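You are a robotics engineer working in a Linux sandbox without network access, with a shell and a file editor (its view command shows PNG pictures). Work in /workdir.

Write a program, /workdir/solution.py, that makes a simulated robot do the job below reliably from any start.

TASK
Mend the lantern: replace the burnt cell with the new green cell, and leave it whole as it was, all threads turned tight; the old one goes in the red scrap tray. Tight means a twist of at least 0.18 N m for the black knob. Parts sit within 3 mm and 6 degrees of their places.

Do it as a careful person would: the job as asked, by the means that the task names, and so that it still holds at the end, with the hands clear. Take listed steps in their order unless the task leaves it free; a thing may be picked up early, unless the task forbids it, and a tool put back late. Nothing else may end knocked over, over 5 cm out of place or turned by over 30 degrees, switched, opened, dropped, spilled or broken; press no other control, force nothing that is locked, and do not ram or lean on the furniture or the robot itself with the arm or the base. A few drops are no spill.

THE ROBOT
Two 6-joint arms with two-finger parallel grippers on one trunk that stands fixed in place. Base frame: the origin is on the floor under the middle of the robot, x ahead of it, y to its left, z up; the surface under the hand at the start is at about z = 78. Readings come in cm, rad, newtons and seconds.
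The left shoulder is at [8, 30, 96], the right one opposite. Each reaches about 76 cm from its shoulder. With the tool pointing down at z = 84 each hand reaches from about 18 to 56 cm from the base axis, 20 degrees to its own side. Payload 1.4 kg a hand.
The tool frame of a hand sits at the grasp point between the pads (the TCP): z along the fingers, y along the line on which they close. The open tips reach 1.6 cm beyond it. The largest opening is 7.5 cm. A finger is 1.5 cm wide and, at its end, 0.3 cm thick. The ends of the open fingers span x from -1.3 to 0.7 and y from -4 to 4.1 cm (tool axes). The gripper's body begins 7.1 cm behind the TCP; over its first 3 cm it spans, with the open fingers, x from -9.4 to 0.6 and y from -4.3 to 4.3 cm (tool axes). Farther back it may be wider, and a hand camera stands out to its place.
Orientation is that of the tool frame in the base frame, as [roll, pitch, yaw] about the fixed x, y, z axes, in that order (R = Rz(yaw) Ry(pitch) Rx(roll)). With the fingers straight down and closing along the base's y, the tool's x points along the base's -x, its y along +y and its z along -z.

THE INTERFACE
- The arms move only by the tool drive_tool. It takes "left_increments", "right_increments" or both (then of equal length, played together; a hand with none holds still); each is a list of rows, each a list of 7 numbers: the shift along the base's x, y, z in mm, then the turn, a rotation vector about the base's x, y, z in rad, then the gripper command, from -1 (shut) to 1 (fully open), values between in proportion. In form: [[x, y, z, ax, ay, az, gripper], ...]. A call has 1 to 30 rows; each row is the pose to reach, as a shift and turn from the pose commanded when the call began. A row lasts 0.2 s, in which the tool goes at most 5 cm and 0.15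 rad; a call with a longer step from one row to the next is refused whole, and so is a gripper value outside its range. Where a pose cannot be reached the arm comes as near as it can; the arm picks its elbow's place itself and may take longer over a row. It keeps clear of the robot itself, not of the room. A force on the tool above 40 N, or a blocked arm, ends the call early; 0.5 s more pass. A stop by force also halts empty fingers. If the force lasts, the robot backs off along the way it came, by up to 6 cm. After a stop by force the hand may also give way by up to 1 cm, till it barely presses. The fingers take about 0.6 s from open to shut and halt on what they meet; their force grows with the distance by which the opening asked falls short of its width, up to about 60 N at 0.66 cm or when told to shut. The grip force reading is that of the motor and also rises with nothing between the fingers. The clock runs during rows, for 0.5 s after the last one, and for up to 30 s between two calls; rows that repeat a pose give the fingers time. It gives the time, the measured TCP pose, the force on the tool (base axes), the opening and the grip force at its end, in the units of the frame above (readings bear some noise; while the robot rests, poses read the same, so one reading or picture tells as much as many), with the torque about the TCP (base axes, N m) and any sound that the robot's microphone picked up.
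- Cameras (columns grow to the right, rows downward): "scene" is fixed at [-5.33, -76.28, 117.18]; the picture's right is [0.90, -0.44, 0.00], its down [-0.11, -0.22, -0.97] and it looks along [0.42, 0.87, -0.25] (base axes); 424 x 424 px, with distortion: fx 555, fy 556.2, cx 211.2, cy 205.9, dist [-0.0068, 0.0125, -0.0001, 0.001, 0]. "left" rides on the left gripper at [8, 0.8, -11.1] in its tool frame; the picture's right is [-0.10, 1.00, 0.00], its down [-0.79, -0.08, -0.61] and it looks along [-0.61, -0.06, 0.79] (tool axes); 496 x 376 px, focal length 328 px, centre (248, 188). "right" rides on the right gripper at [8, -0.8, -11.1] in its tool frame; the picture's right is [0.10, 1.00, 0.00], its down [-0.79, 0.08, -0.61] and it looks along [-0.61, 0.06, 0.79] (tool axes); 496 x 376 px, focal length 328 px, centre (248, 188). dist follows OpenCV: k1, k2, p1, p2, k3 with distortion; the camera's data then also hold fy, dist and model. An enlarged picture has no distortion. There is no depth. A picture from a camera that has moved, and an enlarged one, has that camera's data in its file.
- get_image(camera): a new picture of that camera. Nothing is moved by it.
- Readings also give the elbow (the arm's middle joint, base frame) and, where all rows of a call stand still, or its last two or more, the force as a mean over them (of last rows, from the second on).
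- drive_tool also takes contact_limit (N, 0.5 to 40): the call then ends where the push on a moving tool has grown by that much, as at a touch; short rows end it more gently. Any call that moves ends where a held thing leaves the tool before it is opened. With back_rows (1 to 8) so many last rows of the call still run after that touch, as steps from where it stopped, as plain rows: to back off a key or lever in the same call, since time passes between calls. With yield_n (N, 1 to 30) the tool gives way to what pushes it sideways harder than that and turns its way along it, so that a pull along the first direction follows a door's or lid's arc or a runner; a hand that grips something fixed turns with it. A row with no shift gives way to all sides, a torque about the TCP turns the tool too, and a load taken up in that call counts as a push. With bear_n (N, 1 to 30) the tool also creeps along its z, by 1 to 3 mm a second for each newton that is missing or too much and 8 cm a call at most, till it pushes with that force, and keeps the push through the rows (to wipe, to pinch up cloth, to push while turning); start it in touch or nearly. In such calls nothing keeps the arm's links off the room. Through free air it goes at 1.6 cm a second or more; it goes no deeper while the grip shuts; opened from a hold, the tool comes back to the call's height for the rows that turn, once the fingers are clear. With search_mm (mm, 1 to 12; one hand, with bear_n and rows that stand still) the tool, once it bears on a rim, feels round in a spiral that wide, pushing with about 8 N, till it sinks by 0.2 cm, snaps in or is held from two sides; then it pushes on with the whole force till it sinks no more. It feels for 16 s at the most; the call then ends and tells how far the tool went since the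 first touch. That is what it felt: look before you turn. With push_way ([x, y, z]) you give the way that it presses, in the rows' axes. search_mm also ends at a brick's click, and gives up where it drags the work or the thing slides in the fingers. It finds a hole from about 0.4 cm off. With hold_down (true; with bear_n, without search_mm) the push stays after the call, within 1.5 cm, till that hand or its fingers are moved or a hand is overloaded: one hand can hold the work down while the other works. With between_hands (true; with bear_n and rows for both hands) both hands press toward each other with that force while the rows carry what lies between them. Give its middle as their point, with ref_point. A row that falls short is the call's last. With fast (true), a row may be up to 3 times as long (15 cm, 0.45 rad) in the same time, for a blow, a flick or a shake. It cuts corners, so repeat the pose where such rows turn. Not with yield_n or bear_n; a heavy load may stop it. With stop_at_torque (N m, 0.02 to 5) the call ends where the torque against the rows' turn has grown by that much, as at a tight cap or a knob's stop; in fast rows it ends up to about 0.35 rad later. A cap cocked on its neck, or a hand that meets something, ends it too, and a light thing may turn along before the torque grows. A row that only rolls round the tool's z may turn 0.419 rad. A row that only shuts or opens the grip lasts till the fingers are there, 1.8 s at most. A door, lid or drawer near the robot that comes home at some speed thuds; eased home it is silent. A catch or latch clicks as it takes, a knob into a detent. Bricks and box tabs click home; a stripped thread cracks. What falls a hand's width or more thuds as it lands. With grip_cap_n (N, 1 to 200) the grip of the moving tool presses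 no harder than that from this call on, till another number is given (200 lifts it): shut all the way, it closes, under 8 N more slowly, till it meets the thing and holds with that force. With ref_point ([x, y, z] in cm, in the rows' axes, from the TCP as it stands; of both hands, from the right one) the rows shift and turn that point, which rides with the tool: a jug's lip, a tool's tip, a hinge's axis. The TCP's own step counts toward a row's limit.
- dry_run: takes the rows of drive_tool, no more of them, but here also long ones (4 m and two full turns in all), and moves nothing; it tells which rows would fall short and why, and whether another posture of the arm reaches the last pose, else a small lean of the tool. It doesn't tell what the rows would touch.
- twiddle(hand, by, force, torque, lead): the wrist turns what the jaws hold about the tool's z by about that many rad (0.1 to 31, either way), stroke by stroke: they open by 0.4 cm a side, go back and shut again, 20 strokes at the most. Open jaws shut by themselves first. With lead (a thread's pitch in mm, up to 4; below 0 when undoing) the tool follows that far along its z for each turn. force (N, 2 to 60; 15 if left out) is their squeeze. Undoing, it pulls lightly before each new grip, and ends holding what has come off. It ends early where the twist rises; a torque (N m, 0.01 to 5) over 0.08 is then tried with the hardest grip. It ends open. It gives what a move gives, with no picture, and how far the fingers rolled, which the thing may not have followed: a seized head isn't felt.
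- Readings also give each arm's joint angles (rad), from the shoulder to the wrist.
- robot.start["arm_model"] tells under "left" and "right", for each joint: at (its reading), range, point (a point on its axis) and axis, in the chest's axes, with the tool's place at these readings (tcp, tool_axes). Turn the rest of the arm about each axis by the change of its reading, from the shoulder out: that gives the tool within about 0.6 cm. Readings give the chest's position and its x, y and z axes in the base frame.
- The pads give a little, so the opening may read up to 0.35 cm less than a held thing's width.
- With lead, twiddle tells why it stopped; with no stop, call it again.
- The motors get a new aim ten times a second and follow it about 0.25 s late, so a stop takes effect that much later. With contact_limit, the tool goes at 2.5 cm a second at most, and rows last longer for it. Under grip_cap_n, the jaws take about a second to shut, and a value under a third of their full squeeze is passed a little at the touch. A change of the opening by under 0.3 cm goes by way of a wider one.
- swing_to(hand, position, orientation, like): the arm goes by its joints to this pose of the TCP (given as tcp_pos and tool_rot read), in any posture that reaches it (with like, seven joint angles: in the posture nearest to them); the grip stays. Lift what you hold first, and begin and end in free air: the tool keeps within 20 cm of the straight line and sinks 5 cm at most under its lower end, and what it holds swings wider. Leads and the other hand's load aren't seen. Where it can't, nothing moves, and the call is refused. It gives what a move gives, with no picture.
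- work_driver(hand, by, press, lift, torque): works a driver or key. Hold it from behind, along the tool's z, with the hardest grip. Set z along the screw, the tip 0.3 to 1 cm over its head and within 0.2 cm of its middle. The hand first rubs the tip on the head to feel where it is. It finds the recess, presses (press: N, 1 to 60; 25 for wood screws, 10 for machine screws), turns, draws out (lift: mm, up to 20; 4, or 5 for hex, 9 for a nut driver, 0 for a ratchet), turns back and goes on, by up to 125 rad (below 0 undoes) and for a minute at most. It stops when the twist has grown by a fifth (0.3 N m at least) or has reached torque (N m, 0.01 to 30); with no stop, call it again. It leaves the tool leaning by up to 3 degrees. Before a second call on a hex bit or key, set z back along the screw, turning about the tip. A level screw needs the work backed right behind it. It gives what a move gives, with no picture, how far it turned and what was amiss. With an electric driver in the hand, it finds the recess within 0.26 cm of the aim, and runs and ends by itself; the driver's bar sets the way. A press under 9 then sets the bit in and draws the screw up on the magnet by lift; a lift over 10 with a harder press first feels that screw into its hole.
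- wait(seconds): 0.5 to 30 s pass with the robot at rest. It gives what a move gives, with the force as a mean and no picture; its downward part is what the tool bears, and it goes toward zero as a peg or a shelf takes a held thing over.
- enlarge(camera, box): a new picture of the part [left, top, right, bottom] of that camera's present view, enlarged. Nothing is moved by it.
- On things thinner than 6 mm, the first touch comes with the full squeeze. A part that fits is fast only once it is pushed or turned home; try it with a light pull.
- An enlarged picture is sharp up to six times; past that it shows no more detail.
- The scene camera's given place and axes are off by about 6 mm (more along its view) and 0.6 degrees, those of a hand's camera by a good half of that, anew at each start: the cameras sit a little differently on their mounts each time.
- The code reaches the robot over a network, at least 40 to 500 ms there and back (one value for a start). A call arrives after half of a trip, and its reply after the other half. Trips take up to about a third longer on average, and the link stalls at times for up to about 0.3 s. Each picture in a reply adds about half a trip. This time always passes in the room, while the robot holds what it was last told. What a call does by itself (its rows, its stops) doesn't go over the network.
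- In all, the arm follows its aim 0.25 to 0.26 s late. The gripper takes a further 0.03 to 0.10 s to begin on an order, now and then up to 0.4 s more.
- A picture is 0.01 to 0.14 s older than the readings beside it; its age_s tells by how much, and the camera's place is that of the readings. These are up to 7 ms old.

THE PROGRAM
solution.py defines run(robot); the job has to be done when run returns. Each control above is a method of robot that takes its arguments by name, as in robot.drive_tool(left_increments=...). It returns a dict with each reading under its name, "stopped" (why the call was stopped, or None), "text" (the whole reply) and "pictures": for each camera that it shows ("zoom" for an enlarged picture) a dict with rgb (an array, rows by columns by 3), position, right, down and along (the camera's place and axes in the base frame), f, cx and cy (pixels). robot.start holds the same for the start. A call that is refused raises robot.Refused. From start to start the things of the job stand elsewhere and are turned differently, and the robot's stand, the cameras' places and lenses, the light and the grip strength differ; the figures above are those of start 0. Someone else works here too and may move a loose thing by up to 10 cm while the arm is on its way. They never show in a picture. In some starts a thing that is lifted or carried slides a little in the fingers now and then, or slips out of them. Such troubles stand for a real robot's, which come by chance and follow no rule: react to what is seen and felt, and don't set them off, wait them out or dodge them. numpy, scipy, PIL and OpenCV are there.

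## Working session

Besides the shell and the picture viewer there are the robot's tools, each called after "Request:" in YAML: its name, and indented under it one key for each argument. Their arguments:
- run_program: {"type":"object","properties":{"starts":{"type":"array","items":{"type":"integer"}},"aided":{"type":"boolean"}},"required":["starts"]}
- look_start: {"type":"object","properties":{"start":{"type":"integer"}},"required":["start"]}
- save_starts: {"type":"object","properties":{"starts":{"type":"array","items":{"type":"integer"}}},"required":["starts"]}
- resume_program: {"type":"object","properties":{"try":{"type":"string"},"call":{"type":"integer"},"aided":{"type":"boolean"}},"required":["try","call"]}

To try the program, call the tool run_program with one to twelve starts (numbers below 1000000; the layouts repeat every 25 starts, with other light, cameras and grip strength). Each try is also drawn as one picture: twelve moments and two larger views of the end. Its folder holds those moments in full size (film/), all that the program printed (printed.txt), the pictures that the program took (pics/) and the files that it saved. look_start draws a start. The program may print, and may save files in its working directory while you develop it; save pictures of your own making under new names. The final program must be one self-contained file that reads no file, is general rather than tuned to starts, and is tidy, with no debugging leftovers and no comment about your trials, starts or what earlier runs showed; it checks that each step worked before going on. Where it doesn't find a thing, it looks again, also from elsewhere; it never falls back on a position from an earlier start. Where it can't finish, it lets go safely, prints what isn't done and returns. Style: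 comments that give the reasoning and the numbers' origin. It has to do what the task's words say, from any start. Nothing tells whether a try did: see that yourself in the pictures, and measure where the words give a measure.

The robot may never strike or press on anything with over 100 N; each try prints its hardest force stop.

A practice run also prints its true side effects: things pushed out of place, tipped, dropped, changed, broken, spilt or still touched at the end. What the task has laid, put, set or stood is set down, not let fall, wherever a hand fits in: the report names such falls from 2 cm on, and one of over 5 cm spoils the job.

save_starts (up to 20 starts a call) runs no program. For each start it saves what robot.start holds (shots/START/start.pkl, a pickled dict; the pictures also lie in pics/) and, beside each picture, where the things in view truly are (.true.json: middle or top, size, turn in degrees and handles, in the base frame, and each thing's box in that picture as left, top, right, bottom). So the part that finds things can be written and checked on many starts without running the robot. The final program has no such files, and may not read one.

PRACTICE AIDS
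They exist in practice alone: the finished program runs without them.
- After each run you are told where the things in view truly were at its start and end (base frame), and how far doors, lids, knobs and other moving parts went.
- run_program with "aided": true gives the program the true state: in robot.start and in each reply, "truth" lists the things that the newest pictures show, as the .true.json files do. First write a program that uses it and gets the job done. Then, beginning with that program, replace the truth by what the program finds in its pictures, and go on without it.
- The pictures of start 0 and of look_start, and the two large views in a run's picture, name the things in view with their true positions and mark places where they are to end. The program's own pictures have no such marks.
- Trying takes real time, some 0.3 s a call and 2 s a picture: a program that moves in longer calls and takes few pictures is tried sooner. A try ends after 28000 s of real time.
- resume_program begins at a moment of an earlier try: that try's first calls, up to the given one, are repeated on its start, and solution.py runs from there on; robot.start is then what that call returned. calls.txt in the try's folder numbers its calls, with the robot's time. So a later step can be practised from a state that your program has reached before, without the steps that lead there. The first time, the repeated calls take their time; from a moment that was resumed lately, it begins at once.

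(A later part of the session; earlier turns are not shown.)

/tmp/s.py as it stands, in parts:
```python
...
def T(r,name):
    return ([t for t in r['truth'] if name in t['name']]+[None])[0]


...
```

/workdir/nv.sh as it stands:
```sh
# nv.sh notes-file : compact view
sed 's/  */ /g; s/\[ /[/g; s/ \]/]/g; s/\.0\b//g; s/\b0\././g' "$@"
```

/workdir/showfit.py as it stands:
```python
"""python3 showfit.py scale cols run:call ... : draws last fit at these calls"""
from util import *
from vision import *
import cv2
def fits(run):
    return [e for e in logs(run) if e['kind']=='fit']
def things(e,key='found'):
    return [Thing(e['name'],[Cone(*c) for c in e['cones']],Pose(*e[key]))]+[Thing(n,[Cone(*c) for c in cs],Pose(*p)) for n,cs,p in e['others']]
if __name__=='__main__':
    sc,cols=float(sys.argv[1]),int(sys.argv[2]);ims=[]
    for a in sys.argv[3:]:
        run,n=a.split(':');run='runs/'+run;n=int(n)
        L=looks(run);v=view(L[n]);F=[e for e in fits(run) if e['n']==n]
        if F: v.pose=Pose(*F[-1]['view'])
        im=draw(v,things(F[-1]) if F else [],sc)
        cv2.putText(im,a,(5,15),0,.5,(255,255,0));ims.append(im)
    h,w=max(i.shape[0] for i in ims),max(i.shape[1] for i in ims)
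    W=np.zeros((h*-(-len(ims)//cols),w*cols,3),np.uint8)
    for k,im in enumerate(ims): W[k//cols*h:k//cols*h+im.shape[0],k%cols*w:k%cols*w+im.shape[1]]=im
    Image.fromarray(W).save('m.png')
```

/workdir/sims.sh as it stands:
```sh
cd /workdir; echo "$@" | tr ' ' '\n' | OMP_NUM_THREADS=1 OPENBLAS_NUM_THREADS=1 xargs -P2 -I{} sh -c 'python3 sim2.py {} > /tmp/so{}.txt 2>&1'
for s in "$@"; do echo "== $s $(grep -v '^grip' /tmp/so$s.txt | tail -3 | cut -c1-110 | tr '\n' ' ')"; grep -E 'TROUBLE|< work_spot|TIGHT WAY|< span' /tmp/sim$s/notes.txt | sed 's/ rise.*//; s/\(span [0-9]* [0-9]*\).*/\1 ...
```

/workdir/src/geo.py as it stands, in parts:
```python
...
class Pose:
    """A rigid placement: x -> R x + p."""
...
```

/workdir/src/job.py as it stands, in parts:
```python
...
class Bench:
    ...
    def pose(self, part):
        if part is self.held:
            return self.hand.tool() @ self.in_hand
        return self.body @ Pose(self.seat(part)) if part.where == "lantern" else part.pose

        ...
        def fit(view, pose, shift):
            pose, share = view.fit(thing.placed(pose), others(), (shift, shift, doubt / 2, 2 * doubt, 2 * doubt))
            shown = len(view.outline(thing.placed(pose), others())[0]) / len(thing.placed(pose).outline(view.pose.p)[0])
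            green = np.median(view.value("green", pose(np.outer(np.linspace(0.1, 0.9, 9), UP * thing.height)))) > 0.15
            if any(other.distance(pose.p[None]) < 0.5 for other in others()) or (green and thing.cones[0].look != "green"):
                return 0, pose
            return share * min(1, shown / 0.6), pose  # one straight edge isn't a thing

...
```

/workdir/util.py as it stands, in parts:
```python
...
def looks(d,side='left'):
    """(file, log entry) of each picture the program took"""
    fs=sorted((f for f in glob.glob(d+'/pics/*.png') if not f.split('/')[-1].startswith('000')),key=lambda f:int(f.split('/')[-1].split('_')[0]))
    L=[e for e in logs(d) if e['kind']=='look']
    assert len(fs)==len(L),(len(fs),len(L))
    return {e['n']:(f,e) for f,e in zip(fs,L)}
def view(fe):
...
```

```bash
cd /workdir; cat > t21.py <<'E'
from showfit import *
run='runs/018_start59';L=looks(run)
for n in (15,30):
    e=[e for e in fits(run) if e['n']==n][0];v=view(L[n]);v.pose=Pose(*e['view']);T=things(e,'prior')
    for k in(1,2,3): p,s=v.fit(T[0],T[1:],np.array(e['spread'])/k);print(n,k,round(s,2),p.p-T[0].pose.p)
E
python3 t21.py; grep -c 'fit .* new cell sp 1.0 share 0.[0-5]' runs/018_start*/notes.txt | grep -v ':0'; grep -h -B3 'fit .* new cell sp 1.0 share 0.[0-5]' runs/018_start*/notes.txt | grep fit | cut -c1-110 | sh nv.sh | head -14; sh sims.sh 9 13
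```

```text
15 1 0.45 [-0.94  0.13  0.99]
15 2 0.89 [-0.26 -0.07  0.  ]
15 3 0.89 [-0.25 -0.07  0.  ]
30 1 0.43 [-0.91  0.11  0.99]
30 2 0.87 [-0.24 -0.07  0.01]
30 3 0.87 [-0.24 -0.07  0.01]
runs/018_start55/notes.txt:2
runs/018_start65/notes.txt:2
runs/018_start71/notes.txt:2
 fit 23 new cell sp .8 share .51 foot [22.35 -16.96 -.06] tilt [.4 .1] moved [-.08 .12 -.06]
 fit 23 new cell sp .8 share .49 foot [21.92 -15.32 .08] tilt [.2 .] moved [-.03 -.21 .08]
 fit 25 new cell sp 1 share .08 foot [21.4 -18.83 -.49] tilt [-.2 .1] moved [-1.66 .25 -.41]
 fit 27 new cell sp 1 share .14 foot [22.81 -20.34 -.4] tilt [. .2] moved [-.7 .67 -.29]
 fit 23 new cell sp .8 share .84 foot [25.36 -17.23 -.28] tilt [.7 .4] moved [. .36 -.28]
 fit 23 new cell sp .8 share .82 foot [24.48 -14.58 -.32] tilt [. .2] moved [.07 .54 -.32]
 fit 25 new cell sp 1 share .04 foot [24.86 -17.54 -.3] tilt [.6 .3] moved [-.5 -.32 -.02]
 fit 27 new cell sp 1 share .12 foot [23. -12.91 -1.] tilt [-.5 -.3] moved [-1.51 1.64 -.67]
 fit 23 new cell sp .8 share .86 foot [22.01 -16.27 .] tilt [. .] moved [.05 -.18 .]
 fit 23 new cell sp .8 share .86 foot [22.42 -17.95 -.24] tilt [.4 .3] moved [-.01 .12 -.24]
 fit 25 new cell sp 1 share .12 foot [23.98 -14.98 .13] tilt [-.2 -.1] moved [1.95 1.28 .13]
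 fit 27 new cell sp 1 share .11 foot [24.07 -16.26 -.06] tilt [1. .3] moved [1.68 1.68 .18]
== 9 The lantern is mended. t 997.7 cpu 47 turns -0.06 [{'name': 'black knob', 'centre': [48.0, 15.1, 92.6], 'yaw': 0}, {'name': 'lantern  
 < work_spot [40. 19. 78.8]; < span 60 15; < span 95 15; < TIGHT WAY -.3669184656390647 3; < span 95 15; < span 90 15; < span 55 15;
== 13 The lantern is mended. t 1032.0 cpu 48 turns -0.06 [{'name': 'black knob', 'centre': [38.0, 10.1, 92.6], 'yaw': 0}, {'name': 'lantern 
 < work_spot [39. 18. 78.8]; < span 80 15; < span 90 15; < span 80 15;
```

Request:
run_program:
  starts: [76,77,78,81,83,84,85,89,92,97,98,99]
  aided: true

```text
start 76: the program ran to its end; ended at 1028 s after 537 calls; force stops 0; side effects: none; picture: runs/019_start76/film.png
truly, at the start (base frame, cm): green cell middle [36.0, 28.6, 82.0], turned 102.0 degrees; light tower middle [43.5, 25.0, 86.9], turned -90.0 degrees; lantern globe middle [43.5, 25.0, 88.5], turned -90.0 degrees; lantern hat middle [43.5, 25.0, 91.4], turned -90.0 degrees; black knob middle [43.5, 25.0, 93.4], turned -90.0 degrees; red scrap tray top [42.5, -3.5, 79.2], turned -90.0 degrees; battery lead middle [42.5, -35.6, 79.0], turned to -0.0 degrees (shut 0.0, open 110.0); battery lead middle [41.9, -36.1, 78.9], turned to 0.0 degrees (shut 0.0, open 110.0); battery lead middle [43.4, -35.8, 79.1], turned to 0.0 degrees (shut 0.0, open 110.0); driver board middle [41.2, -38.2, 78.6], turned to -0.0 degrees (shut 0.0, open 170.0); battery middle [33.8, -38.0, 79.3], turned -4.0 degrees; battery middle [43.7, -40.4, 79.3], turned 174.0 degrees; driver board middle [35.9, -40.0, 78.6], turned to -0.0 degrees (shut 0.0, open 170.0); battery lead middle [35.6, -42.1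, 78.9], turned to 0.0 degrees (shut 0.0, open 110.0); lantern body middle [43.5, 25.0, 86.2], turned -90.0 degrees; battery middle [50.1, -38.0, 79.3], turned 3.0 degrees
truly, at the end (base frame, cm): light tower middle [42.6, 25.1, 86.9], turned -90.0 degrees; lantern globe middle [42.6, 25.1, 88.5], turned -91.0 degrees; lantern hat middle [42.6, 25.1, 91.4], turned -91.0 degrees; black knob middle [42.6, 25.0, 93.4], turned -92.0 degrees; burnt cell middle [43.5, -5.3, 82.4], turned 133.0 degrees; red scrap tray top [42.6, -3.5, 79.2], turned -90.0 degrees; battery middle [33.8, -38.0, 79.3], turned -4.0 degrees; driver board middle [35.9, -40.0, 78.6], turned to -0.0 degrees (shut 0.0, open 170.0); lantern body middle [42.6, 25.0, 86.2], turned -90.0 degrees; driver board middle [33.2, -49.8, 78.6], turned to -0.0 degrees (shut 0.0, open 170.0); driver board middle [41.2, -38.2, 78.6], turned to -0.0 degrees (shut 0.0, open 170.0); grey rework board middle [42.5, 25.0, 79.5], turned -90.0 degrees; battery middle [35.9, -51.6, 79.3], turned -173.0 degrees; battery middle [43.7, -40.4, 79.3], turned 174.0 degrees; battery middle [41.3, -49.2, 79.3], turned 9.0 degrees; driver board middle [47.7, -40.2, 78.6], turned to 0.0 degrees (shut 0.0, open 170.0)
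truly, parts that move: battery lead turns from 0 (shut) to 110 (open) degrees: -0 at the start, -0 to -0 on the way, -0 at the end; battery lead turns from 0 (shut) to 110 (open) degrees: 0 at the start, 0 to 0 on the way, 0 at the end; battery lead turns from 0 (shut) to 110 (open) degrees: 0 at the start, 0 to 0 on the way, 0 at the end; driver board turns from 0 (shut) to 170 (open) degrees: -0 at the start, -0 to -0 on the way, -0 at the end; driver board turns from 0 (shut) to 170 (open) degrees: -0 at the start, -0 to -0 on the way, -0 at the end; battery lead turns from 0 (shut) to 110 (open) degrees: 0 at the start, 0 to 0 on the way, 0 at the end; battery lead turns from 0 (shut) to 110 (open) degrees: 0 at the start, 0 to 0 on the way, 0 at the end; battery lead turns from 0 (shut) to 110 (open) degrees: -0 at the start, -0 to -0 on the way, -0 at the end
The lantern is mended.

start 77: the program ran to its end; ended at 988 s after 574 calls; force stops 0; side effects: none; picture: runs/019_start77/film.png
truly, at the start (base frame, cm): green cell middle [45.7, 10.3, 82.0], turned 165.0 degrees; light tower middle [48.5, 20.0, 86.9], turned -90.0 degrees; lantern globe middle [48.5, 20.0, 88.5], turned -90.0 degrees; lantern hat middle [48.5, 20.0, 91.4], turned -90.0 degrees; black knob middle [48.5, 20.0, 93.4], turned -90.0 degrees; red scrap tray top [47.5, -8.5, 79.2], turned -90.0 degrees; lantern body middle [48.5, 20.0, 86.2], turned -90.0 degrees; battery middle [38.8, -43.0, 79.3], turned -4.0 degrees; battery lead middle [47.5, -40.6, 79.0], turned to -0.0 degrees (shut 0.0, open 110.0); battery lead middle [46.9, -41.1, 78.9], turned to 0.0 degrees (shut 0.0, open 110.0); grey rework board middle [47.5, 20.0, 79.5], turned -90.0 degrees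; battery lead middle [48.4, -40.8, 79.1], turned to 0.0 degrees (shut 0.0, open 110.0); battery lead middle [48.8, -41.6, 79.3], turned to 0.0 degrees (shut 0.0, open 110.0); driver board middle [46.2, -43.2, 78.6], turned to -0.0 degrees (shut 0.0, open 170.0); driver board middle [40.9, -45.0, 78.6], turned to -0.0 degrees (shut 0.0, open 170.0); battery middle [48.7, -45.4, 79.3], turned 174.0 degrees
truly, at the end (base frame, cm): light tower middle [47.7, 20.1, 86.9], turned -89.0 degrees; lantern globe middle [47.7, 20.1, 88.5], turned -89.0 degrees; lantern hat middle [47.7, 20.1, 91.4], turned -89.0 degrees; black knob middle [47.7, 20.1, 93.4], turned -127.0 degrees; burnt cell middle [49.0, -9.1, 82.4], turned 140.0 degrees; red scrap tray top [47.5, -8.5, 79.2], turned -90.0 degrees; battery middle [38.8, -43.0, 79.3], turned -4.0 degrees; driver board middle [40.9, -45.0, 78.6], turned to -0.0 degrees (shut 0.0, open 170.0); lantern body middle [47.7, 20.1, 86.2], turned -89.0 degrees; driver board middle [46.2, -43.2, 78.6], turned to -0.0 degrees (shut 0.0, open 170.0); driver board middle [38.2, -54.8, 78.6], turned to -0.0 degrees (shut 0.0, open 170.0); grey rework board middle [47.5, 20.0, 79.5], turned -90.0 degrees; battery middle [48.7, -45.4, 79.3], turned 174.0 degrees; battery middle [40.9, -56.6, 79.3], turned -173.0 degrees; battery middle [46.3, -54.2, 79.3], turned 9.0 degrees; driver board middle [52.7, -45.2, 78.6], turned to 0.0 degrees (shut 0.0, open 170.0)
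truly, parts that move: battery lead turns from 0 (shut) to 110 (open) degrees: -0 at the start, -0 to -0 on the way, -0 at the end; battery lead turns from 0 (shut) to 110 (open) degrees: 0 at the start, 0 to 0 on the way, 0 at the end; battery lead turns from 0 (shut) to 110 (open) degrees: 0 at the start, 0 to 0 on the way, 0 at the end; battery lead turns from 0 (shut) to 110 (open) degrees: 0 at the start, 0 to 0 on the way, 0 at the end; driver board turns from 0 (shut) to 170 (open) degrees: -0 at the start, -0 to -0 on the way, -0 at the end; driver board turns from 0 (shut) to 170 (open) degrees: -0 at the start, -0 to -0 on the way, -0 at the end; driver board turns from 0 (shut) to 170 (open) degrees: 0 at the start, 0 to 0 on the way, 0 at the end; driver board turns from 0 (shut) to 170 (open) degrees: -0 at the start, -0 to -0 on the way, -0 at the end
The lantern is mended.

start 78: the program ran to its end; ended at 986 s after 498 calls; force stops 0; side effects: none; picture: runs/019_start78/film.png
truly, at the start (base frame, cm): green cell middle [41.2, 13.2, 82.0], turned -117.0 degrees; light tower middle [38.5, 20.0, 86.9], turned -90.0 degrees; lantern globe middle [38.5, 20.0, 88.5], turned -90.0 degrees; lantern hat middle [38.5, 20.0, 91.4], turned -90.0 degrees; black knob middle [38.5, 20.0, 93.4], turned -90.0 degrees; red scrap tray top [36.6, -4.4, 79.2], turned 15.0 degrees; lantern body middle [38.5, 20.0, 86.2], turned -90.0 degrees; battery lead middle [38.4, -40.8, 79.1], turned to 0.0 degrees (shut 0.0, open 110.0); battery lead middle [37.5, -40.6, 79.0], turned to -0.0 degrees (shut 0.0, open 110.0); battery lead middle [38.8, -41.6, 79.3], turned to 0.0 degrees (shut 0.0, open 110.0); grey rework board middle [37.5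, 20.0, 79.5], turned -90.0 degrees; battery middle [45.1, -43.0, 79.3], turned 3.0 degrees; driver board middle [36.2, -43.2, 78.6], turned to -0.0 degrees (shut 0.0, open 170.0); battery middle [38.7, -45.4, 79.3], turned 174.0 degrees; driver board middle [42.7, -45.2, 78.6], turned to 0.0 degrees (shut 0.0, open 170.0); battery middle [49.7, -43.0, 79.3], turned 6.0 degrees
truly, at the end (base frame, cm): light tower middle [37.5, 20.3, 86.9], turned -90.0 degrees; lantern globe middle [37.5, 20.3, 88.5], turned -90.0 degrees; lantern hat middle [37.5, 20.3, 91.4], turned -90.0 degrees; black knob middle [37.5, 20.3, 93.4], turned -92.0 degrees; burnt cell middle [37.2, -5.2, 82.4], turned 133.0 degrees; red scrap tray top [36.6, -4.4, 79.2], turned 15.0 degrees; battery middle [28.8, -43.0, 79.3], turned -4.0 degrees; lantern body middle [37.5, 20.3, 86.2], turned -90.0 degrees; driver board middle [30.9, -45.0, 78.6], turned to -0.0 degrees (shut 0.0, open 170.0); driver board middle [36.2, -43.2, 78.6], turned to -0.0 degrees (shut 0.0, open 170.0); grey rework board middle [37.5, 20.0, 79.5], turned -90.0 degrees; battery middle [38.7, -45.4, 79.3], turned 174.0 degrees; driver board middle [28.2, -54.8, 78.6], turned to -0.0 degrees (shut 0.0, open 170.0); battery middle [30.9, -56.6, 79.3], turned -173.0 degrees; battery middle [36.3, -54.2, 79.3], turned 9.0 degrees; driver board middle [42.7, -45.2, 78.6], turned to 0.0 degrees (shut 0.0, open 170.0)
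truly, parts that move: battery lead turns from 0 (shut) to 110 (open) degrees: 0 at the start, 0 to 0 on the way, 0 at the end; battery lead turns from 0 (shut) to 110 (open) degrees: -0 at the start, -0 to -0 on the way, -0 at the end; battery lead turns from 0 (shut) to 110 (open) degrees: 0 at the start, 0 to 0 on the way, 0 at the end; driver board turns from 0 (shut) to 170 (open) degrees: -0 at the start, -0 to -0 on the way, -0 at the end; driver board turns from 0 (shut) to 170 (open) degrees: 0 at the start, 0 to 0 on the way, 0 at the end; driver board turns from 0 (shut) to 170 (open) degrees: -0 at the start, -0 to -0 on the way, -0 at the end; battery lead turns from 0 (shut) to 110 (open) degrees: -0 at the start, -0 to -0 on the way, -0 at the end; driver board turns from 0 (shut) to 170 (open) degrees: -0 at the start, -0 to -0 on the way, -0 at the end
The lantern is mended.

start 81: the program ran to its end; ended at 1119 s after 536 calls; force stops 0; side effects: none; picture: runs/019_start81/film.png
truly, at the start (base frame, cm): green cell middle [51.7, 16.2, 82.0], turned -13.0 degrees; light tower middle [43.5, 25.0, 86.9], turned -90.0 degrees; lantern globe middle [43.5, 25.0, 88.5], turned -90.0 degrees; lantern hat middle [43.5, 25.0, 91.4], turned -90.0 degrees; black knob middle [43.5, 25.0, 93.4], turned -90.0 degrees; battery lead middle [42.5, -35.6, 79.0], turned to -0.0 degrees (shut 0.0, open 110.0); battery lead middle [41.9, -36.1, 78.9], turned to 0.0 degrees (shut 0.0, open 110.0); battery lead middle [43.4, -35.8, 79.1], turned to 0.0 degrees (shut 0.0, open 110.0); battery lead middle [43.8, -36.6, 79.3], turned to 0.0 degrees (shut 0.0, open 110.0); driver board middle [41.2, -38.2, 78.6], turned to -0.0 degrees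 (shut 0.0, open 170.0); battery middle [33.8, -38.0, 79.3], turned -4.0 degrees; battery middle [43.7, -40.4, 79.3], turned 174.0 degrees; driver board middle [35.9, -40.0, 78.6], turned to -0.0 degrees (shut 0.0, open 170.0); lantern body middle [43.5, 25.0, 86.2], turned -90.0 degrees; battery middle [50.1, -38.0, 79.3], turned 3.0 degrees; driver board middle [47.7, -40.2, 78.6], turned to 0.0 degrees (shut 0.0, open 170.0)
truly, at the end (base frame, cm): light tower middle [42.6, 25.3, 86.9], turned -90.0 degrees; lantern globe middle [42.6, 25.3, 88.5], turned -91.0 degrees; lantern hat middle [42.6, 25.3, 91.4], turned -91.0 degrees; black knob middle [42.6, 25.3, 93.4], turned -117.0 degrees; burnt cell middle [44.1, -5.2, 82.4], turned 135.0 degrees; red scrap tray top [42.5, -3.5, 79.2], turned -90.0 degrees; battery middle [33.8, -38.0, 79.3], turned -4.0 degrees; driver board middle [35.9, -40.0, 78.6], turned to -0.0 degrees (shut 0.0, open 170.0); lantern body middle [42.6, 25.3, 86.2], turned -89.0 degrees; driver board middle [33.2, -49.8, 78.6], turned to -0.0 degrees (shut 0.0, open 170.0); driver board middle [41.2, -38.2, 78.6], turned to -0.0 degrees (shut 0.0, open 170.0); grey rework board middle [42.5, 25.0, 79.5], turned -90.0 degrees; battery middle [35.9, -51.6, 79.3], turned -173.0 degrees; battery middle [43.7, -40.4, 79.3], turned 174.0 degrees; battery middle [41.3, -49.2, 79.3], turned 9.0 degrees; driver board middle [47.7, -40.2, 78.6], turned to 0.0 degrees (shut 0.0, open 170.0)
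truly, parts that move: battery lead turns from 0 (shut) to 110 (open) degrees: -0 at the start, -0 to -0 on the way, -0 at the end; battery lead turns from 0 (shut) to 110 (open) degrees: 0 at the start, 0 to 0 on the way, 0 at the end; battery lead turns from 0 (shut) to 110 (open) degrees: 0 at the start, 0 to 0 on the way, 0 at the end; battery lead turns from 0 (shut) to 110 (open) degrees: 0 at the start, 0 to 0 on the way, 0 at the end; driver board turns from 0 (shut) to 170 (open) degrees: -0 at the start, -0 to -0 on the way, -0 at the end; driver board turns from 0 (shut) to 170 (open) degrees: -0 at the start, -0 to -0 on the way, -0 at the end; driver board turns from 0 (shut) to 170 (open) degrees: 0 at the start, 0 to 0 on the way, 0 at the end; green press button slides from 0 (shut) to 5 (open) mm: -0 at the start, -0 to -0 on the way, -0 at the end
The lantern is mended.

start 83: the program ran to its end; ended at 876 s after 492 calls; force stops 0; side effects: none; picture: runs/019_start83/film.png
truly, at the start (base frame, cm): green cell middle [38.1, 2.2, 82.0], turned 16.0 degrees; light tower middle [43.5, 20.0, 86.9], turned -90.0 degrees; lantern globe middle [43.5, 20.0, 88.5], turned -90.0 degrees; lantern hat middle [43.5, 20.0, 91.4], turned -90.0 degrees; black knob middle [43.5, 20.0, 93.4], turned -90.0 degrees; red scrap tray top [42.5, -8.5, 79.2], turned -90.0 degrees; lantern body middle [43.5, 20.0, 86.2], turned -90.0 degrees; battery lead middle [42.5, -40.6, 79.0], turned to -0.0 degrees (shut 0.0, open 110.0); grey rework board middle [42.5, 20.0, 79.5], turned -90.0 degrees; battery lead middle [43.4, -40.8, 79.1], turned to 0.0 degrees (shut 0.0, open 110.0); battery lead middle [41.9, -41.1, 78.9], turned to 0.0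 degrees (shut 0.0, open 110.0); battery lead middle [43.8, -41.6, 79.3], turned to 0.0 degrees (shut 0.0, open 110.0); driver board middle [41.2, -43.2, 78.6], turned to -0.0 degrees (shut 0.0, open 170.0); battery middle [43.7, -45.4, 79.3], turned 174.0 degrees; driver board middle [35.9, -45.0, 78.6], turned to -0.0 degrees (shut 0.0, open 170.0); battery middle [50.1, -43.0, 79.3], turned 3.0 degrees
truly, at the end (base frame, cm): light tower middle [42.4, 20.2, 86.9], turned -89.0 degrees; lantern globe middle [42.4, 20.2, 88.5], turned -90.0 degrees; lantern hat middle [42.4, 20.2, 91.4], turned -90.0 degrees; black knob middle [42.4, 20.2, 93.4], turned -144.0 degrees; burnt cell middle [44.0, -9.9, 82.4], turned 134.0 degrees; red scrap tray top [42.5, -8.5, 79.2], turned -90.0 degrees; battery middle [33.8, -43.0, 79.3], turned -4.0 degrees; driver board middle [35.9, -45.0, 78.6], turned to -0.0 degrees (shut 0.0, open 170.0); lantern body middle [42.4, 20.2, 86.2], turned -90.0 degrees; driver board middle [41.2, -43.2, 78.6], turned to -0.0 degrees (shut 0.0, open 170.0); grey rework board middle [42.5, 20.0, 79.5], turned -90.0 degrees; driver board middle [33.2, -54.8, 78.6], turned to -0.0 degrees (shut 0.0, open 170.0); battery middle [43.7, -45.4, 79.3], turned 174.0 degrees; battery middle [35.9, -56.6, 79.3], turned -173.0 degrees; battery middle [41.3, -54.2, 79.3], turned 9.0 degrees; driver board middle [47.7, -45.2, 78.6], turned to 0.0 degrees (shut 0.0, open 170.0)
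truly, parts that move: battery lead turns from 0 (shut) to 110 (open) degrees: -0 at the start, -0 to -0 on the way, -0 at the end; battery lead turns from 0 (shut) to 110 (open) degrees: 0 at the start, 0 to 0 on the way, 0 at the end; battery lead turns from 0 (shut) to 110 (open) degrees: 0 at the start, 0 to 0 on the way, 0 at the end; battery lead turns from 0 (shut) to 110 (open) degrees: 0 at the start, 0 to 0 on the way, 0 at the end; driver board turns from 0 (shut) to 170 (open) degrees: -0 at the start, -0 to -0 on the way, -0 at the end; driver board turns from 0 (shut) to 170 (open) degrees: -0 at the start, -0 to -0 on the way, -0 at the end; driver board turns from 0 (shut) to 170 (open) degrees: 0 at the start, 0 to 0 on the way, 0 at the end; green press button slides from 0 (shut) to 5 (open) mm: -0 at the start, -0 to -0 on the way, -0 at the end
The lantern is mended.

start 84: the program ran to its end; ended at 1099 s after 541 calls; force stops 0; side effects: none; picture: runs/019_start84/film.png
truly, at the start (base frame, cm): green cell middle [56.7, 2.7, 82.0], turned -61.0 degrees; light tower middle [48.5, 15.0, 86.9], turned -90.0 degrees; lantern globe middle [48.5, 15.0, 88.5], turned -90.0 degrees; lantern hat middle [48.5, 15.0, 91.4], turned -90.0 degrees; black knob middle [48.5, 15.0, 93.4], turned -90.0 degrees; red scrap tray top [47.5, -13.5, 79.2], turned -90.0 degrees; lantern body middle [48.5, 15.0, 86.2], turned -90.0 degrees; battery lead middle [47.5, -45.6, 79.0], turned to -0.0 degrees (shut 0.0, open 110.0); grey rework board middle [47.5, 15.0, 79.5], turned -90.0 degrees; battery lead middle [46.9, -46.1, 78.9], turned to 0.0 degrees (shut 0.0, open 110.0); battery middle [38.8, -48.0, 79.3], turned -4.0 degrees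; red scrap tray middle [47.5, -13.5, 80.5], turned -90.0 degrees; battery lead middle [48.8, -46.6, 79.3], turned to 0.0 degrees (shut 0.0, open 110.0); driver board middle [46.2, -48.2, 78.6], turned to -0.0 degrees (shut 0.0, open 170.0); battery middle [48.7, -50.4, 79.3], turned 174.0 degrees; battery middle [55.1, -48.0, 79.3], turned 3.0 degrees
truly, at the end (base frame, cm): light tower middle [47.6, 15.3, 86.9], turned -89.0 degrees; lantern globe middle [47.6, 15.3, 88.5], turned -89.0 degrees; lantern hat middle [47.6, 15.3, 91.4], turned -89.0 degrees; black knob middle [47.6, 15.3, 93.4], turned -163.0 degrees; burnt cell middle [48.4, -15.8, 82.4], turned 136.0 degrees; red scrap tray top [47.5, -13.5, 79.2], turned -90.0 degrees; battery middle [38.8, -48.0, 79.3], turned -4.0 degrees; driver board middle [40.9, -50.0, 78.6], turned to -0.0 degrees (shut 0.0, open 170.0); lantern body middle [47.6, 15.3, 86.2], turned -90.0 degrees; driver board middle [46.2, -48.2, 78.6], turned to -0.0 degrees (shut 0.0, open 170.0); grey rework board middle [47.5, 15.0, 79.5], turned -90.0 degrees; driver board middle [38.2, -59.8, 78.6], turned to -0.0 degrees (shut 0.0, open 170.0); battery middle [48.7, -50.4, 79.3], turned 174.0 degrees; battery middle [40.9, -61.6, 79.3], turned -173.0 degrees; battery middle [46.3, -59.2, 79.3], turned 9.0 degrees; driver board middle [52.7, -50.2, 78.6], turned to 0.0 degrees (shut 0.0, open 170.0)
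truly, parts that move: battery lead turns from 0 (shut) to 110 (open) degrees: -0 at the start, -0 to -0 on the way, -0 at the end; battery lead turns from 0 (shut) to 110 (open) degrees: 0 at the start, 0 to 0 on the way, 0 at the end; battery lead turns from 0 (shut) to 110 (open) degrees: 0 at the start, 0 to 0 on the way, 0 at the end; driver board turns from 0 (shut) to 170 (open) degrees: -0 at the start, -0 to -0 on the way, -0 at the end; driver board turns from 0 (shut) to 170 (open) degrees: -0 at the start, -0 to -0 on the way, -0 at the end; driver board turns from 0 (shut) to 170 (open) degrees: 0 at the start, 0 to 0 on the way, 0 at the end; green press button slides from 0 (shut) to 5 (open) mm: -0 at the start, -0 to -0 on the way, -0 at the end; driver board turns from 0 (shut) to 170 (open) degrees: -0 at the start, -0 to -0 on the way, -0 at the end
The lantern is mended.

start 85: the program ran to its end; ended at 948 s after 524 calls; force stops 0; side effects: none; picture: runs/019_start85/film.png
truly, at the start (base frame, cm): green cell middle [51.5, 23.1, 82.0], turned 165.0 degrees; light tower middle [43.5, 25.0, 86.9], turned -90.0 degrees; lantern globe middle [43.5, 25.0, 88.5], turned -90.0 degrees; lantern hat middle [43.5, 25.0, 91.4], turned -90.0 degrees; black knob middle [43.5, 25.0, 93.4], turned -90.0 degrees; battery lead middle [42.5, -35.6, 79.0], turned to -0.0 degrees (shut 0.0, open 110.0); battery lead middle [41.9, -36.1, 78.9], turned to 0.0 degrees (shut 0.0, open 110.0); driver board middle [41.2, -38.2, 78.6], turned to -0.0 degrees (shut 0.0, open 170.0); battery middle [33.8, -38.0, 79.3], turned -4.0 degrees; battery middle [43.7, -40.4, 79.3], turned 174.0 degrees; driver board middle [35.9, -40.0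, 78.6], turned to -0.0 degrees (shut 0.0, open 170.0); lantern body middle [43.5, 25.0, 86.2], turned -90.0 degrees; battery lead middle [35.6, -42.1, 78.9], turned to 0.0 degrees (shut 0.0, open 110.0); battery middle [50.1, -38.0, 79.3], turned 3.0 degrees; driver board middle [47.7, -40.2, 78.6], turned to 0.0 degrees (shut 0.0, open 170.0); battery lead middle [35.1, -42.7, 79.0], turned to -0.0 degrees (shut 0.0, open 110.0)
truly, at the end (base frame, cm): light tower middle [42.7, 24.9, 86.9], turned -91.0 degrees; lantern globe middle [42.7, 25.0, 88.5], turned -91.0 degrees; lantern hat middle [42.7, 24.9, 91.4], turned -91.0 degrees; black knob middle [42.7, 24.9, 93.4], turned -100.0 degrees; burnt cell middle [45.0, -5.1, 82.4], turned 135.0 degrees; red scrap tray top [42.5, -3.5, 79.2], turned -90.0 degrees; battery middle [33.8, -38.0, 79.3], turned -4.0 degrees; driver board middle [35.9, -40.0, 78.6], turned to -0.0 degrees (shut 0.0, open 170.0); lantern body middle [42.7, 24.9, 86.2], turned -90.0 degrees; driver board middle [33.2, -49.8, 78.6], turned to -0.0 degrees (shut 0.0, open 170.0); driver board middle [41.2, -38.2, 78.6], turned to -0.0 degrees (shut 0.0, open 170.0); grey rework board middle [42.5, 25.0, 79.5], turned -90.0 degrees; battery middle [35.9, -51.6, 79.3], turned -173.0 degrees; battery middle [43.7, -40.4, 79.3], turned 174.0 degrees; battery middle [41.3, -49.2, 79.3], turned 9.0 degrees; driver board middle [47.7, -40.2, 78.6], turned to 0.0 degrees (shut 0.0, open 170.0)
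truly, parts that move: battery lead turns from 0 (shut) to 110 (open) degrees: -0 at the start, -0 to -0 on the way, -0 at the end; battery lead turns from 0 (shut) to 110 (open) degrees: 0 at the start, 0 to 0 on the way, 0 at the end; driver board turns from 0 (shut) to 170 (open) degrees: -0 at the start, -0 to -0 on the way, -0 at the end; driver board turns from 0 (shut) to 170 (open) degrees: -0 at the start, -0 to -0 on the way, -0 at the end; battery lead turns from 0 (shut) to 110 (open) degrees: 0 at the start, 0 to 0 on the way, 0 at the end; driver board turns from 0 (shut) to 170 (open) degrees: 0 at the start, 0 to 0 on the way, 0 at the end; battery lead turns from 0 (shut) to 110 (open) degrees: -0 at the start, -0 to -0 on the way, -0 at the end; driver board turns from 0 (shut) to 170 (open) degrees: -0 at the start, -0 to -0 on the way, -0 at the end
The lantern is mended.

start 89: the program ran to its end; ended at 964 s after 564 calls; force stops 0; side effects: none; picture: runs/019_start89/film.png
truly, at the start (base frame, cm): green cell middle [42.8, 5.5, 82.0], turned -105.0 degrees; light tower middle [48.5, 20.0, 86.9], turned -90.0 degrees; lantern globe middle [48.5, 20.0, 88.5], turned -90.0 degrees; lantern hat middle [48.5, 20.0, 91.4], turned -90.0 degrees; black knob middle [48.5, 20.0, 93.4], turned -90.0 degrees; lantern body middle [48.5, 20.0, 86.2], turned -90.0 degrees; battery middle [38.8, -43.0, 79.3], turned -4.0 degrees; battery lead middle [47.5, -40.6, 79.0], turned to -0.0 degrees (shut 0.0, open 110.0); battery lead middle [46.9, -41.1, 78.9], turned to 0.0 degrees (shut 0.0, open 110.0); grey rework board middle [47.5, 20.0, 79.5], turned -90.0 degrees; battery lead middle [48.4, -40.8, 79.1], turned to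 0.0 degrees (shut 0.0, open 110.0); battery lead middle [48.8, -41.6, 79.3], turned to 0.0 degrees (shut 0.0, open 110.0); driver board middle [46.2, -43.2, 78.6], turned to -0.0 degrees (shut 0.0, open 170.0); driver board middle [40.9, -45.0, 78.6], turned to -0.0 degrees (shut 0.0, open 170.0); battery middle [48.7, -45.4, 79.3], turned 174.0 degrees; battery middle [55.1, -43.0, 79.3], turned 3.0 degrees
truly, at the end (base frame, cm): light tower middle [47.5, 20.3, 86.9], turned -57.0 degrees; lantern globe middle [47.5, 20.3, 88.5], turned -57.0 degrees; lantern hat middle [47.6, 20.3, 91.4], turned -91.0 degrees; black knob middle [47.5, 20.3, 93.4], turned -95.0 degrees; burnt cell middle [49.0, -9.4, 82.4], turned 150.0 degrees; red scrap tray top [47.5, -8.5, 79.2], turned -90.0 degrees; battery middle [38.8, -43.0, 79.3], turned -4.0 degrees; driver board middle [40.9, -45.0, 78.6], turned to -0.0 degrees (shut 0.0, open 170.0); lantern body middle [47.5, 20.3, 86.2], turned -89.0 degrees; battery lead middle [39.5, -52.1, 79.1], turned to 0.0 degrees (shut 0.0, open 110.0); driver board middle [38.2, -54.8, 78.6], turned to -0.0 degrees (shut 0.0, open 170.0); driver board middle [46.2, -43.2, 78.6], turned to -0.0 degrees (shut 0.0, open 170.0); grey rework board middle [47.5, 20.0, 79.5], turned -90.0 degrees; battery middle [40.9, -56.6, 79.3], turned -173.0 degrees; battery middle [48.7, -45.4, 79.3], turned 174.0 degrees; battery middle [46.3, -54.2, 79.3], turned 9.0 degrees
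truly, parts that move: battery lead turns from 0 (shut) to 110 (open) degrees: -0 at the start, -0 to -0 on the way, -0 at the end; battery lead turns from 0 (shut) to 110 (open) degrees: 0 at the start, 0 to 0 on the way, 0 at the end; battery lead turns from 0 (shut) to 110 (open) degrees: 0 at the start, 0 to 0 on the way, 0 at the end; battery lead turns from 0 (shut) to 110 (open) degrees: 0 at the start, 0 to 0 on the way, 0 at the end; driver board turns from 0 (shut) to 170 (open) degrees: -0 at the start, -0 to -0 on the way, -0 at the end; driver board turns from 0 (shut) to 170 (open) degrees: -0 at the start, -0 to -0 on the way, -0 at the end; battery lead turns from 0 (shut) to 110 (open) degrees: 0 at the start, 0 to 0 on the way, 0 at the end; driver board turns from 0 (shut) to 170 (open) degrees: -0 at the start, -0 to -0 on the way, -0 at the end
The lantern is mended.

start 92: the program ran to its end; ended at 927 s after 536 calls; force stops 0; side effects: none; picture: runs/019_start92/film.png
truly, at the start (base frame, cm): green cell middle [48.2, 18.3, 82.0], turned -17.0 degrees; light tower middle [38.5, 20.0, 86.9], turned -90.0 degrees; lantern globe middle [38.5, 20.0, 88.5], turned -90.0 degrees; lantern hat middle [38.5, 20.0, 91.4], turned -90.0 degrees; black knob middle [38.5, 20.0, 93.4], turned -90.0 degrees; lantern body middle [38.5, 20.0, 86.2], turned -90.0 degrees; battery lead middle [38.4, -40.8, 79.1], turned to 0.0 degrees (shut 0.0, open 110.0); battery lead middle [37.5, -40.6, 79.0], turned to -0.0 degrees (shut 0.0, open 110.0); grey rework board middle [37.5, 20.0, 79.5], turned -90.0 degrees; battery lead middle [38.8, -41.6, 79.3], turned to 0.0 degrees (shut 0.0, open 110.0); battery lead middle [36.9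, -41.1, 78.9], turned to 0.0 degrees (shut 0.0, open 110.0); battery middle [45.1, -43.0, 79.3], turned 3.0 degrees; driver board middle [36.2, -43.2, 78.6], turned to -0.0 degrees (shut 0.0, open 170.0); battery middle [38.7, -45.4, 79.3], turned 174.0 degrees; driver board middle [42.7, -45.2, 78.6], turned to 0.0 degrees (shut 0.0, open 170.0); battery middle [49.7, -43.0, 79.3], turned 6.0 degrees
truly, at the end (base frame, cm): light tower middle [38.0, 20.3, 86.9], turned -90.0 degrees; lantern globe middle [38.0, 20.3, 88.5], turned -90.0 degrees; lantern hat middle [38.0, 20.3, 91.4], turned -91.0 degrees; black knob middle [38.0, 20.2, 93.4], turned 166.0 degrees; burnt cell middle [38.1, -9.3, 82.4], turned 128.0 degrees; red scrap tray top [37.5, -8.5, 79.2], turned -90.0 degrees; battery middle [28.8, -43.0, 79.3], turned -4.0 degrees; driver board middle [30.9, -45.0, 78.6], turned to -0.0 degrees (shut 0.0, open 170.0); lantern body middle [38.0, 20.2, 86.2], turned -90.0 degrees; driver board middle [36.2, -43.2, 78.6], turned to -0.0 degrees (shut 0.0, open 170.0); battery middle [38.7, -45.4, 79.3], turned 174.0 degrees; grey rework board middle [37.5, 20.0, 79.5], turned -90.0 degrees; driver board middle [28.2, -54.8, 78.6], turned to -0.0 degrees (shut 0.0, open 170.0); driver board middle [42.7, -45.2, 78.6], turned to 0.0 degrees (shut 0.0, open 170.0); battery middle [30.9, -56.6, 79.3], turned -173.0 degrees; battery middle [36.3, -54.2, 79.3], turned 9.0 degrees
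truly, parts that move: battery lead turns from 0 (shut) to 110 (open) degrees: 0 at the start, 0 to 0 on the way, 0 at the end; battery lead turns from 0 (shut) to 110 (open) degrees: -0 at the start, -0 to -0 on the way, -0 at the end; battery lead turns from 0 (shut) to 110 (open) degrees: 0 at the start, 0 to 0 on the way, 0 at the end; battery lead turns from 0 (shut) to 110 (open) degrees: 0 at the start, 0 to 0 on the way, 0 at the end; driver board turns from 0 (shut) to 170 (open) degrees: -0 at the start, -0 to -0 on the way, -0 at the end; driver board turns from 0 (shut) to 170 (open) degrees: 0 at the start, 0 to 0 on the way, 0 at the end; battery lead turns from 0 (shut) to 110 (open) degrees: 0 at the start, 0 to 0 on the way, 0 at the end; battery lead turns from 0 (shut) to 110 (open) degrees: -0 at the start, -0 to -0 on the way, -0 at the end
The lantern is mended.

start 97: the program ran to its end; ended at 1154 s after 554 calls; force stops 0; side effects: none; picture: runs/019_start97/film.png
truly, at the start (base frame, cm): green cell middle [52.7, 6.6, 82.0], turned -70.0 degrees; light tower middle [48.5, 15.0, 86.9], turned -90.0 degrees; lantern globe middle [48.5, 15.0, 88.5], turned -90.0 degrees; lantern hat middle [48.5, 15.0, 91.4], turned -90.0 degrees; black knob middle [48.5, 15.0, 93.4], turned -90.0 degrees; red scrap tray top [47.5, -13.5, 79.2], turned -90.0 degrees; lantern body middle [48.5, 15.0, 86.2], turned -90.0 degrees; grey rework board middle [47.5, 15.0, 79.5], turned -90.0 degrees; battery lead middle [47.5, -45.6, 79.0], turned to -0.0 degrees (shut 0.0, open 110.0); battery lead middle [46.9, -46.1, 78.9], turned to 0.0 degrees (shut 0.0, open 110.0); red scrap tray middle [47.5, -13.5, 80.5], turned -90.0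 degrees; battery middle [38.8, -48.0, 79.3], turned -4.0 degrees; battery lead middle [48.8, -46.6, 79.3], turned to 0.0 degrees (shut 0.0, open 110.0); driver board middle [46.2, -48.2, 78.6], turned to -0.0 degrees (shut 0.0, open 170.0); driver board middle [40.9, -50.0, 78.6], turned to -0.0 degrees (shut 0.0, open 170.0); battery middle [48.7, -50.4, 79.3], turned 174.0 degrees
truly, at the end (base frame, cm): light tower middle [47.9, 15.2, 86.9], turned -91.0 degrees; lantern globe middle [47.9, 15.2, 88.5], turned -91.0 degrees; lantern hat middle [47.9, 15.2, 91.4], turned -91.0 degrees; black knob middle [47.9, 15.2, 93.4], turned -32.0 degrees; burnt cell middle [48.8, -14.4, 82.4], turned 130.0 degrees; red scrap tray top [47.5, -13.5, 79.2], turned -90.0 degrees; battery middle [38.8, -48.0, 79.3], turned -4.0 degrees; driver board middle [40.9, -50.0, 78.6], turned to -0.0 degrees (shut 0.0, open 170.0); lantern body middle [47.9, 15.2, 86.2], turned -90.0 degrees; driver board middle [46.2, -48.2, 78.6], turned to -0.0 degrees (shut 0.0, open 170.0); grey rework board middle [47.5, 15.0, 79.5], turned -90.0 degrees; driver board middle [38.2, -59.8, 78.6], turned to -0.0 degrees (shut 0.0, open 170.0); battery middle [48.7, -50.4, 79.3], turned 174.0 degrees; battery middle [40.9, -61.6, 79.3], turned -173.0 degrees; battery middle [46.3, -59.2, 79.3], turned 9.0 degrees; driver board middle [52.7, -50.2, 78.6], turned to 0.0 degrees (shut 0.0, open 170.0)
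truly, parts that move: battery lead turns from 0 (shut) to 110 (open) degrees: -0 at the start, -0 to -0 on the way, -0 at the end; battery lead turns from 0 (shut) to 110 (open) degrees: 0 at the start, 0 to 0 on the way, 0 at the end; battery lead turns from 0 (shut) to 110 (open) degrees: 0 at the start, 0 to 0 on the way, 0 at the end; driver board turns from 0 (shut) to 170 (open) degrees: -0 at the start, -0 to -0 on the way, -0 at the end; driver board turns from 0 (shut) to 170 (open) degrees: -0 at the start, -0 to -0 on the way, -0 at the end; driver board turns from 0 (shut) to 170 (open) degrees: 0 at the start, 0 to 0 on the way, 0 at the end; green press button slides from 0 (shut) to 5 (open) mm: -0 at the start, -0 to -0 on the way, -0 at the end; driver board turns from 0 (shut) to 170 (open) degrees: -0 at the start, -0 to -0 on the way, -0 at the end
The lantern is mended.

start 98: the program ran to its end; ended at 1018 s after 546 calls; force stops 0; side effects: none; picture: runs/019_start98/film.png
truly, at the start (base frame, cm): green cell middle [53.0, 8.2, 82.0], turned -29.0 degrees; light tower middle [48.5, 15.0, 86.9], turned -90.0 degrees; lantern globe middle [48.5, 15.0, 88.5], turned -90.0 degrees; lantern hat middle [48.5, 15.0, 91.4], turned -90.0 degrees; black knob middle [48.5, 15.0, 93.4], turned -90.0 degrees; red scrap tray top [50.4, -9.0, 79.2], turned -167.0 degrees; lantern body middle [48.5, 15.0, 86.2], turned -90.0 degrees; battery lead middle [47.5, -45.6, 79.0], turned to -0.0 degrees (shut 0.0, open 110.0); grey rework board middle [47.5, 15.0, 79.5], turned -90.0 degrees; battery lead middle [46.9, -46.1, 78.9], turned to 0.0 degrees (shut 0.0, open 110.0); battery middle [38.8, -48.0, 79.3], turned -4.0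 degrees; battery lead middle [48.4, -45.8, 79.1], turned to 0.0 degrees (shut 0.0, open 110.0); battery lead middle [48.8, -46.6, 79.3], turned to 0.0 degrees (shut 0.0, open 110.0); driver board middle [46.2, -48.2, 78.6], turned to -0.0 degrees (shut 0.0, open 170.0); driver board middle [40.9, -50.0, 78.6], turned to -0.0 degrees (shut 0.0, open 170.0); battery middle [48.7, -50.4, 79.3], turned 174.0 degrees
truly, at the end (base frame, cm): light tower middle [47.7, 15.2, 86.9], turned -90.0 degrees; lantern globe middle [47.7, 15.1, 88.5], turned -91.0 degrees; lantern hat middle [47.7, 15.1, 91.4], turned -88.0 degrees; black knob middle [47.7, 15.1, 93.4], turned -101.0 degrees; burnt cell middle [51.0, -9.8, 82.4], turned 140.0 degrees; red scrap tray top [50.4, -9.0, 79.2], turned -167.0 degrees; battery middle [38.8, -48.0, 79.3], turned -4.0 degrees; driver board middle [40.9, -50.0, 78.6], turned to -0.0 degrees (shut 0.0, open 170.0); lantern body middle [47.7, 15.1, 86.2], turned -89.0 degrees; driver board middle [46.2, -48.2, 78.6], turned to -0.0 degrees (shut 0.0, open 170.0); grey rework board middle [47.5, 15.0, 79.5], turned -90.0 degrees; driver board middle [38.2, -59.8, 78.6], turned to -0.0 degrees (shut 0.0, open 170.0); battery middle [48.7, -50.4, 79.3], turned 174.0 degrees; battery middle [40.9, -61.6, 79.3], turned -173.0 degrees; battery middle [46.3, -59.2, 79.3], turned 9.0 degrees; driver board middle [52.7, -50.2, 78.6], turned to 0.0 degrees (shut 0.0, open 170.0)
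truly, parts that move: battery lead turns from 0 (shut) to 110 (open) degrees: -0 at the start, -0 to -0 on the way, -0 at the end; battery lead turns from 0 (shut) to 110 (open) degrees: 0 at the start, 0 to 0 on the way, 0 at the end; battery lead turns from 0 (shut) to 110 (open) degrees: 0 at the start, 0 to 0 on the way, 0 at the end; battery lead turns from 0 (shut) to 110 (open) degrees: 0 at the start, 0 to 0 on the way, 0 at the end; driver board turns from 0 (shut) to 170 (open) degrees: -0 at the start, -0 to -0 on the way, -0 at the end; driver board turns from 0 (shut) to 170 (open) degrees: -0 at the start, -0 to -0 on the way, -0 at the end; driver board turns from 0 (shut) to 170 (open) degrees: -0 at the start, -0 to -0 on the way, -0 at the end; green press button slides from 0 (shut) to 5 (open) mm: -0 at the start, -0 to -0 on the way, -0 at the end
The lantern is mended.

start 99: the program ran to its end; ended at 1261 s after 566 calls; force stops 0; side effects: none; picture: runs/019_start99/film.png
truly, at the start (base frame, cm): green cell middle [55.1, -7.6, 82.0], turned -164.0 degrees; light tower middle [48.5, 10.0, 86.9], turned -90.0 degrees; lantern globe middle [48.5, 10.0, 88.5], turned -90.0 degrees; lantern hat middle [48.5, 10.0, 91.4], turned -90.0 degrees; black knob middle [48.5, 10.0, 93.4], turned -90.0 degrees; red scrap tray top [47.5, -18.5, 79.2], turned -90.0 degrees; red scrap tray middle [47.5, -18.5, 80.5], turned -90.0 degrees; lantern body middle [48.5, 10.0, 86.2], turned -90.0 degrees; grey rework board middle [47.5, 10.0, 79.5], turned -90.0 degrees; battery middle [38.8, -53.0, 79.3], turned -4.0 degrees; driver board middle [40.9, -55.0, 78.6], turned to -0.0 degrees (shut 0.0, open 170.0); battery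 middle [55.1, -53.0, 79.3], turned 3.0 degrees; battery middle [59.7, -53.0, 79.3], turned 6.0 degrees; battery tray middle [51.5, -60.0, 79.1], turned -90.0 degrees; driver board middle [62.6, -54.8, 78.6], turned to -0.0 degrees (shut 0.0, open 170.0); green press button middle [74.6, -24.1, 85.7], slid to -0.0 (shut 0.0, open 0.5)
truly, at the end (base frame, cm): light tower middle [47.6, 10.3, 86.9], turned -89.0 degrees; lantern globe middle [47.6, 10.3, 88.5], turned -89.0 degrees; lantern hat middle [47.6, 10.3, 91.4], turned -88.0 degrees; black knob middle [47.6, 10.3, 93.4], turned -19.0 degrees; burnt cell middle [49.3, -20.6, 82.4], turned 130.0 degrees; red scrap tray top [47.5, -18.5, 79.2], turned -90.0 degrees; battery middle [38.8, -53.0, 79.3], turned -4.0 degrees; driver board middle [40.9, -55.0, 78.6], turned to -0.0 degrees (shut 0.0, open 170.0); lantern body middle [47.6, 10.3, 86.2], turned -89.0 degrees; driver board middle [46.2, -53.2, 78.6], turned to -0.0 degrees (shut 0.0, open 170.0); red scrap tray middle [47.5, -18.5, 80.5], turned -90.0 degrees; grey rework board middle [47.5, 10.0, 79.5], turned -90.0 degrees; battery middle [48.7, -55.4, 79.3], turned 174.0 degrees; driver board middle [38.2, -64.8, 78.6], turned to -0.0 degrees (shut 0.0, open 170.0); battery middle [40.9, -66.6, 79.3], turned -173.0 degrees; driver board middle [52.7, -55.2, 78.6], turned to 0.0 degrees (shut 0.0, open 170.0)
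truly, parts that move: driver board turns from 0 (shut) to 170 (open) degrees: -0 at the start, -0 to -0 on the way, -0 at the end; driver board turns from 0 (shut) to 170 (open) degrees: -0 at the start, -0 to -0 on the way, -0 at the end; green press button slides from 0 (shut) to 5 (open) mm: -0 at the start, -0 to -0 on the way, -0 at the end; driver board turns from 0 (shut) to 170 (open) degrees: -0 at the start, -0 to -0 on the way, -0 at the end; driver board turns from 0 (shut) to 170 (open) degrees: 0 at the start, 0 to 0 on the way, 0 at the end; driver board turns from 0 (shut) to 170 (open) degrees: -0 at the start, -0 to -0 on the way, -0 at the end
The lantern is mended.
```

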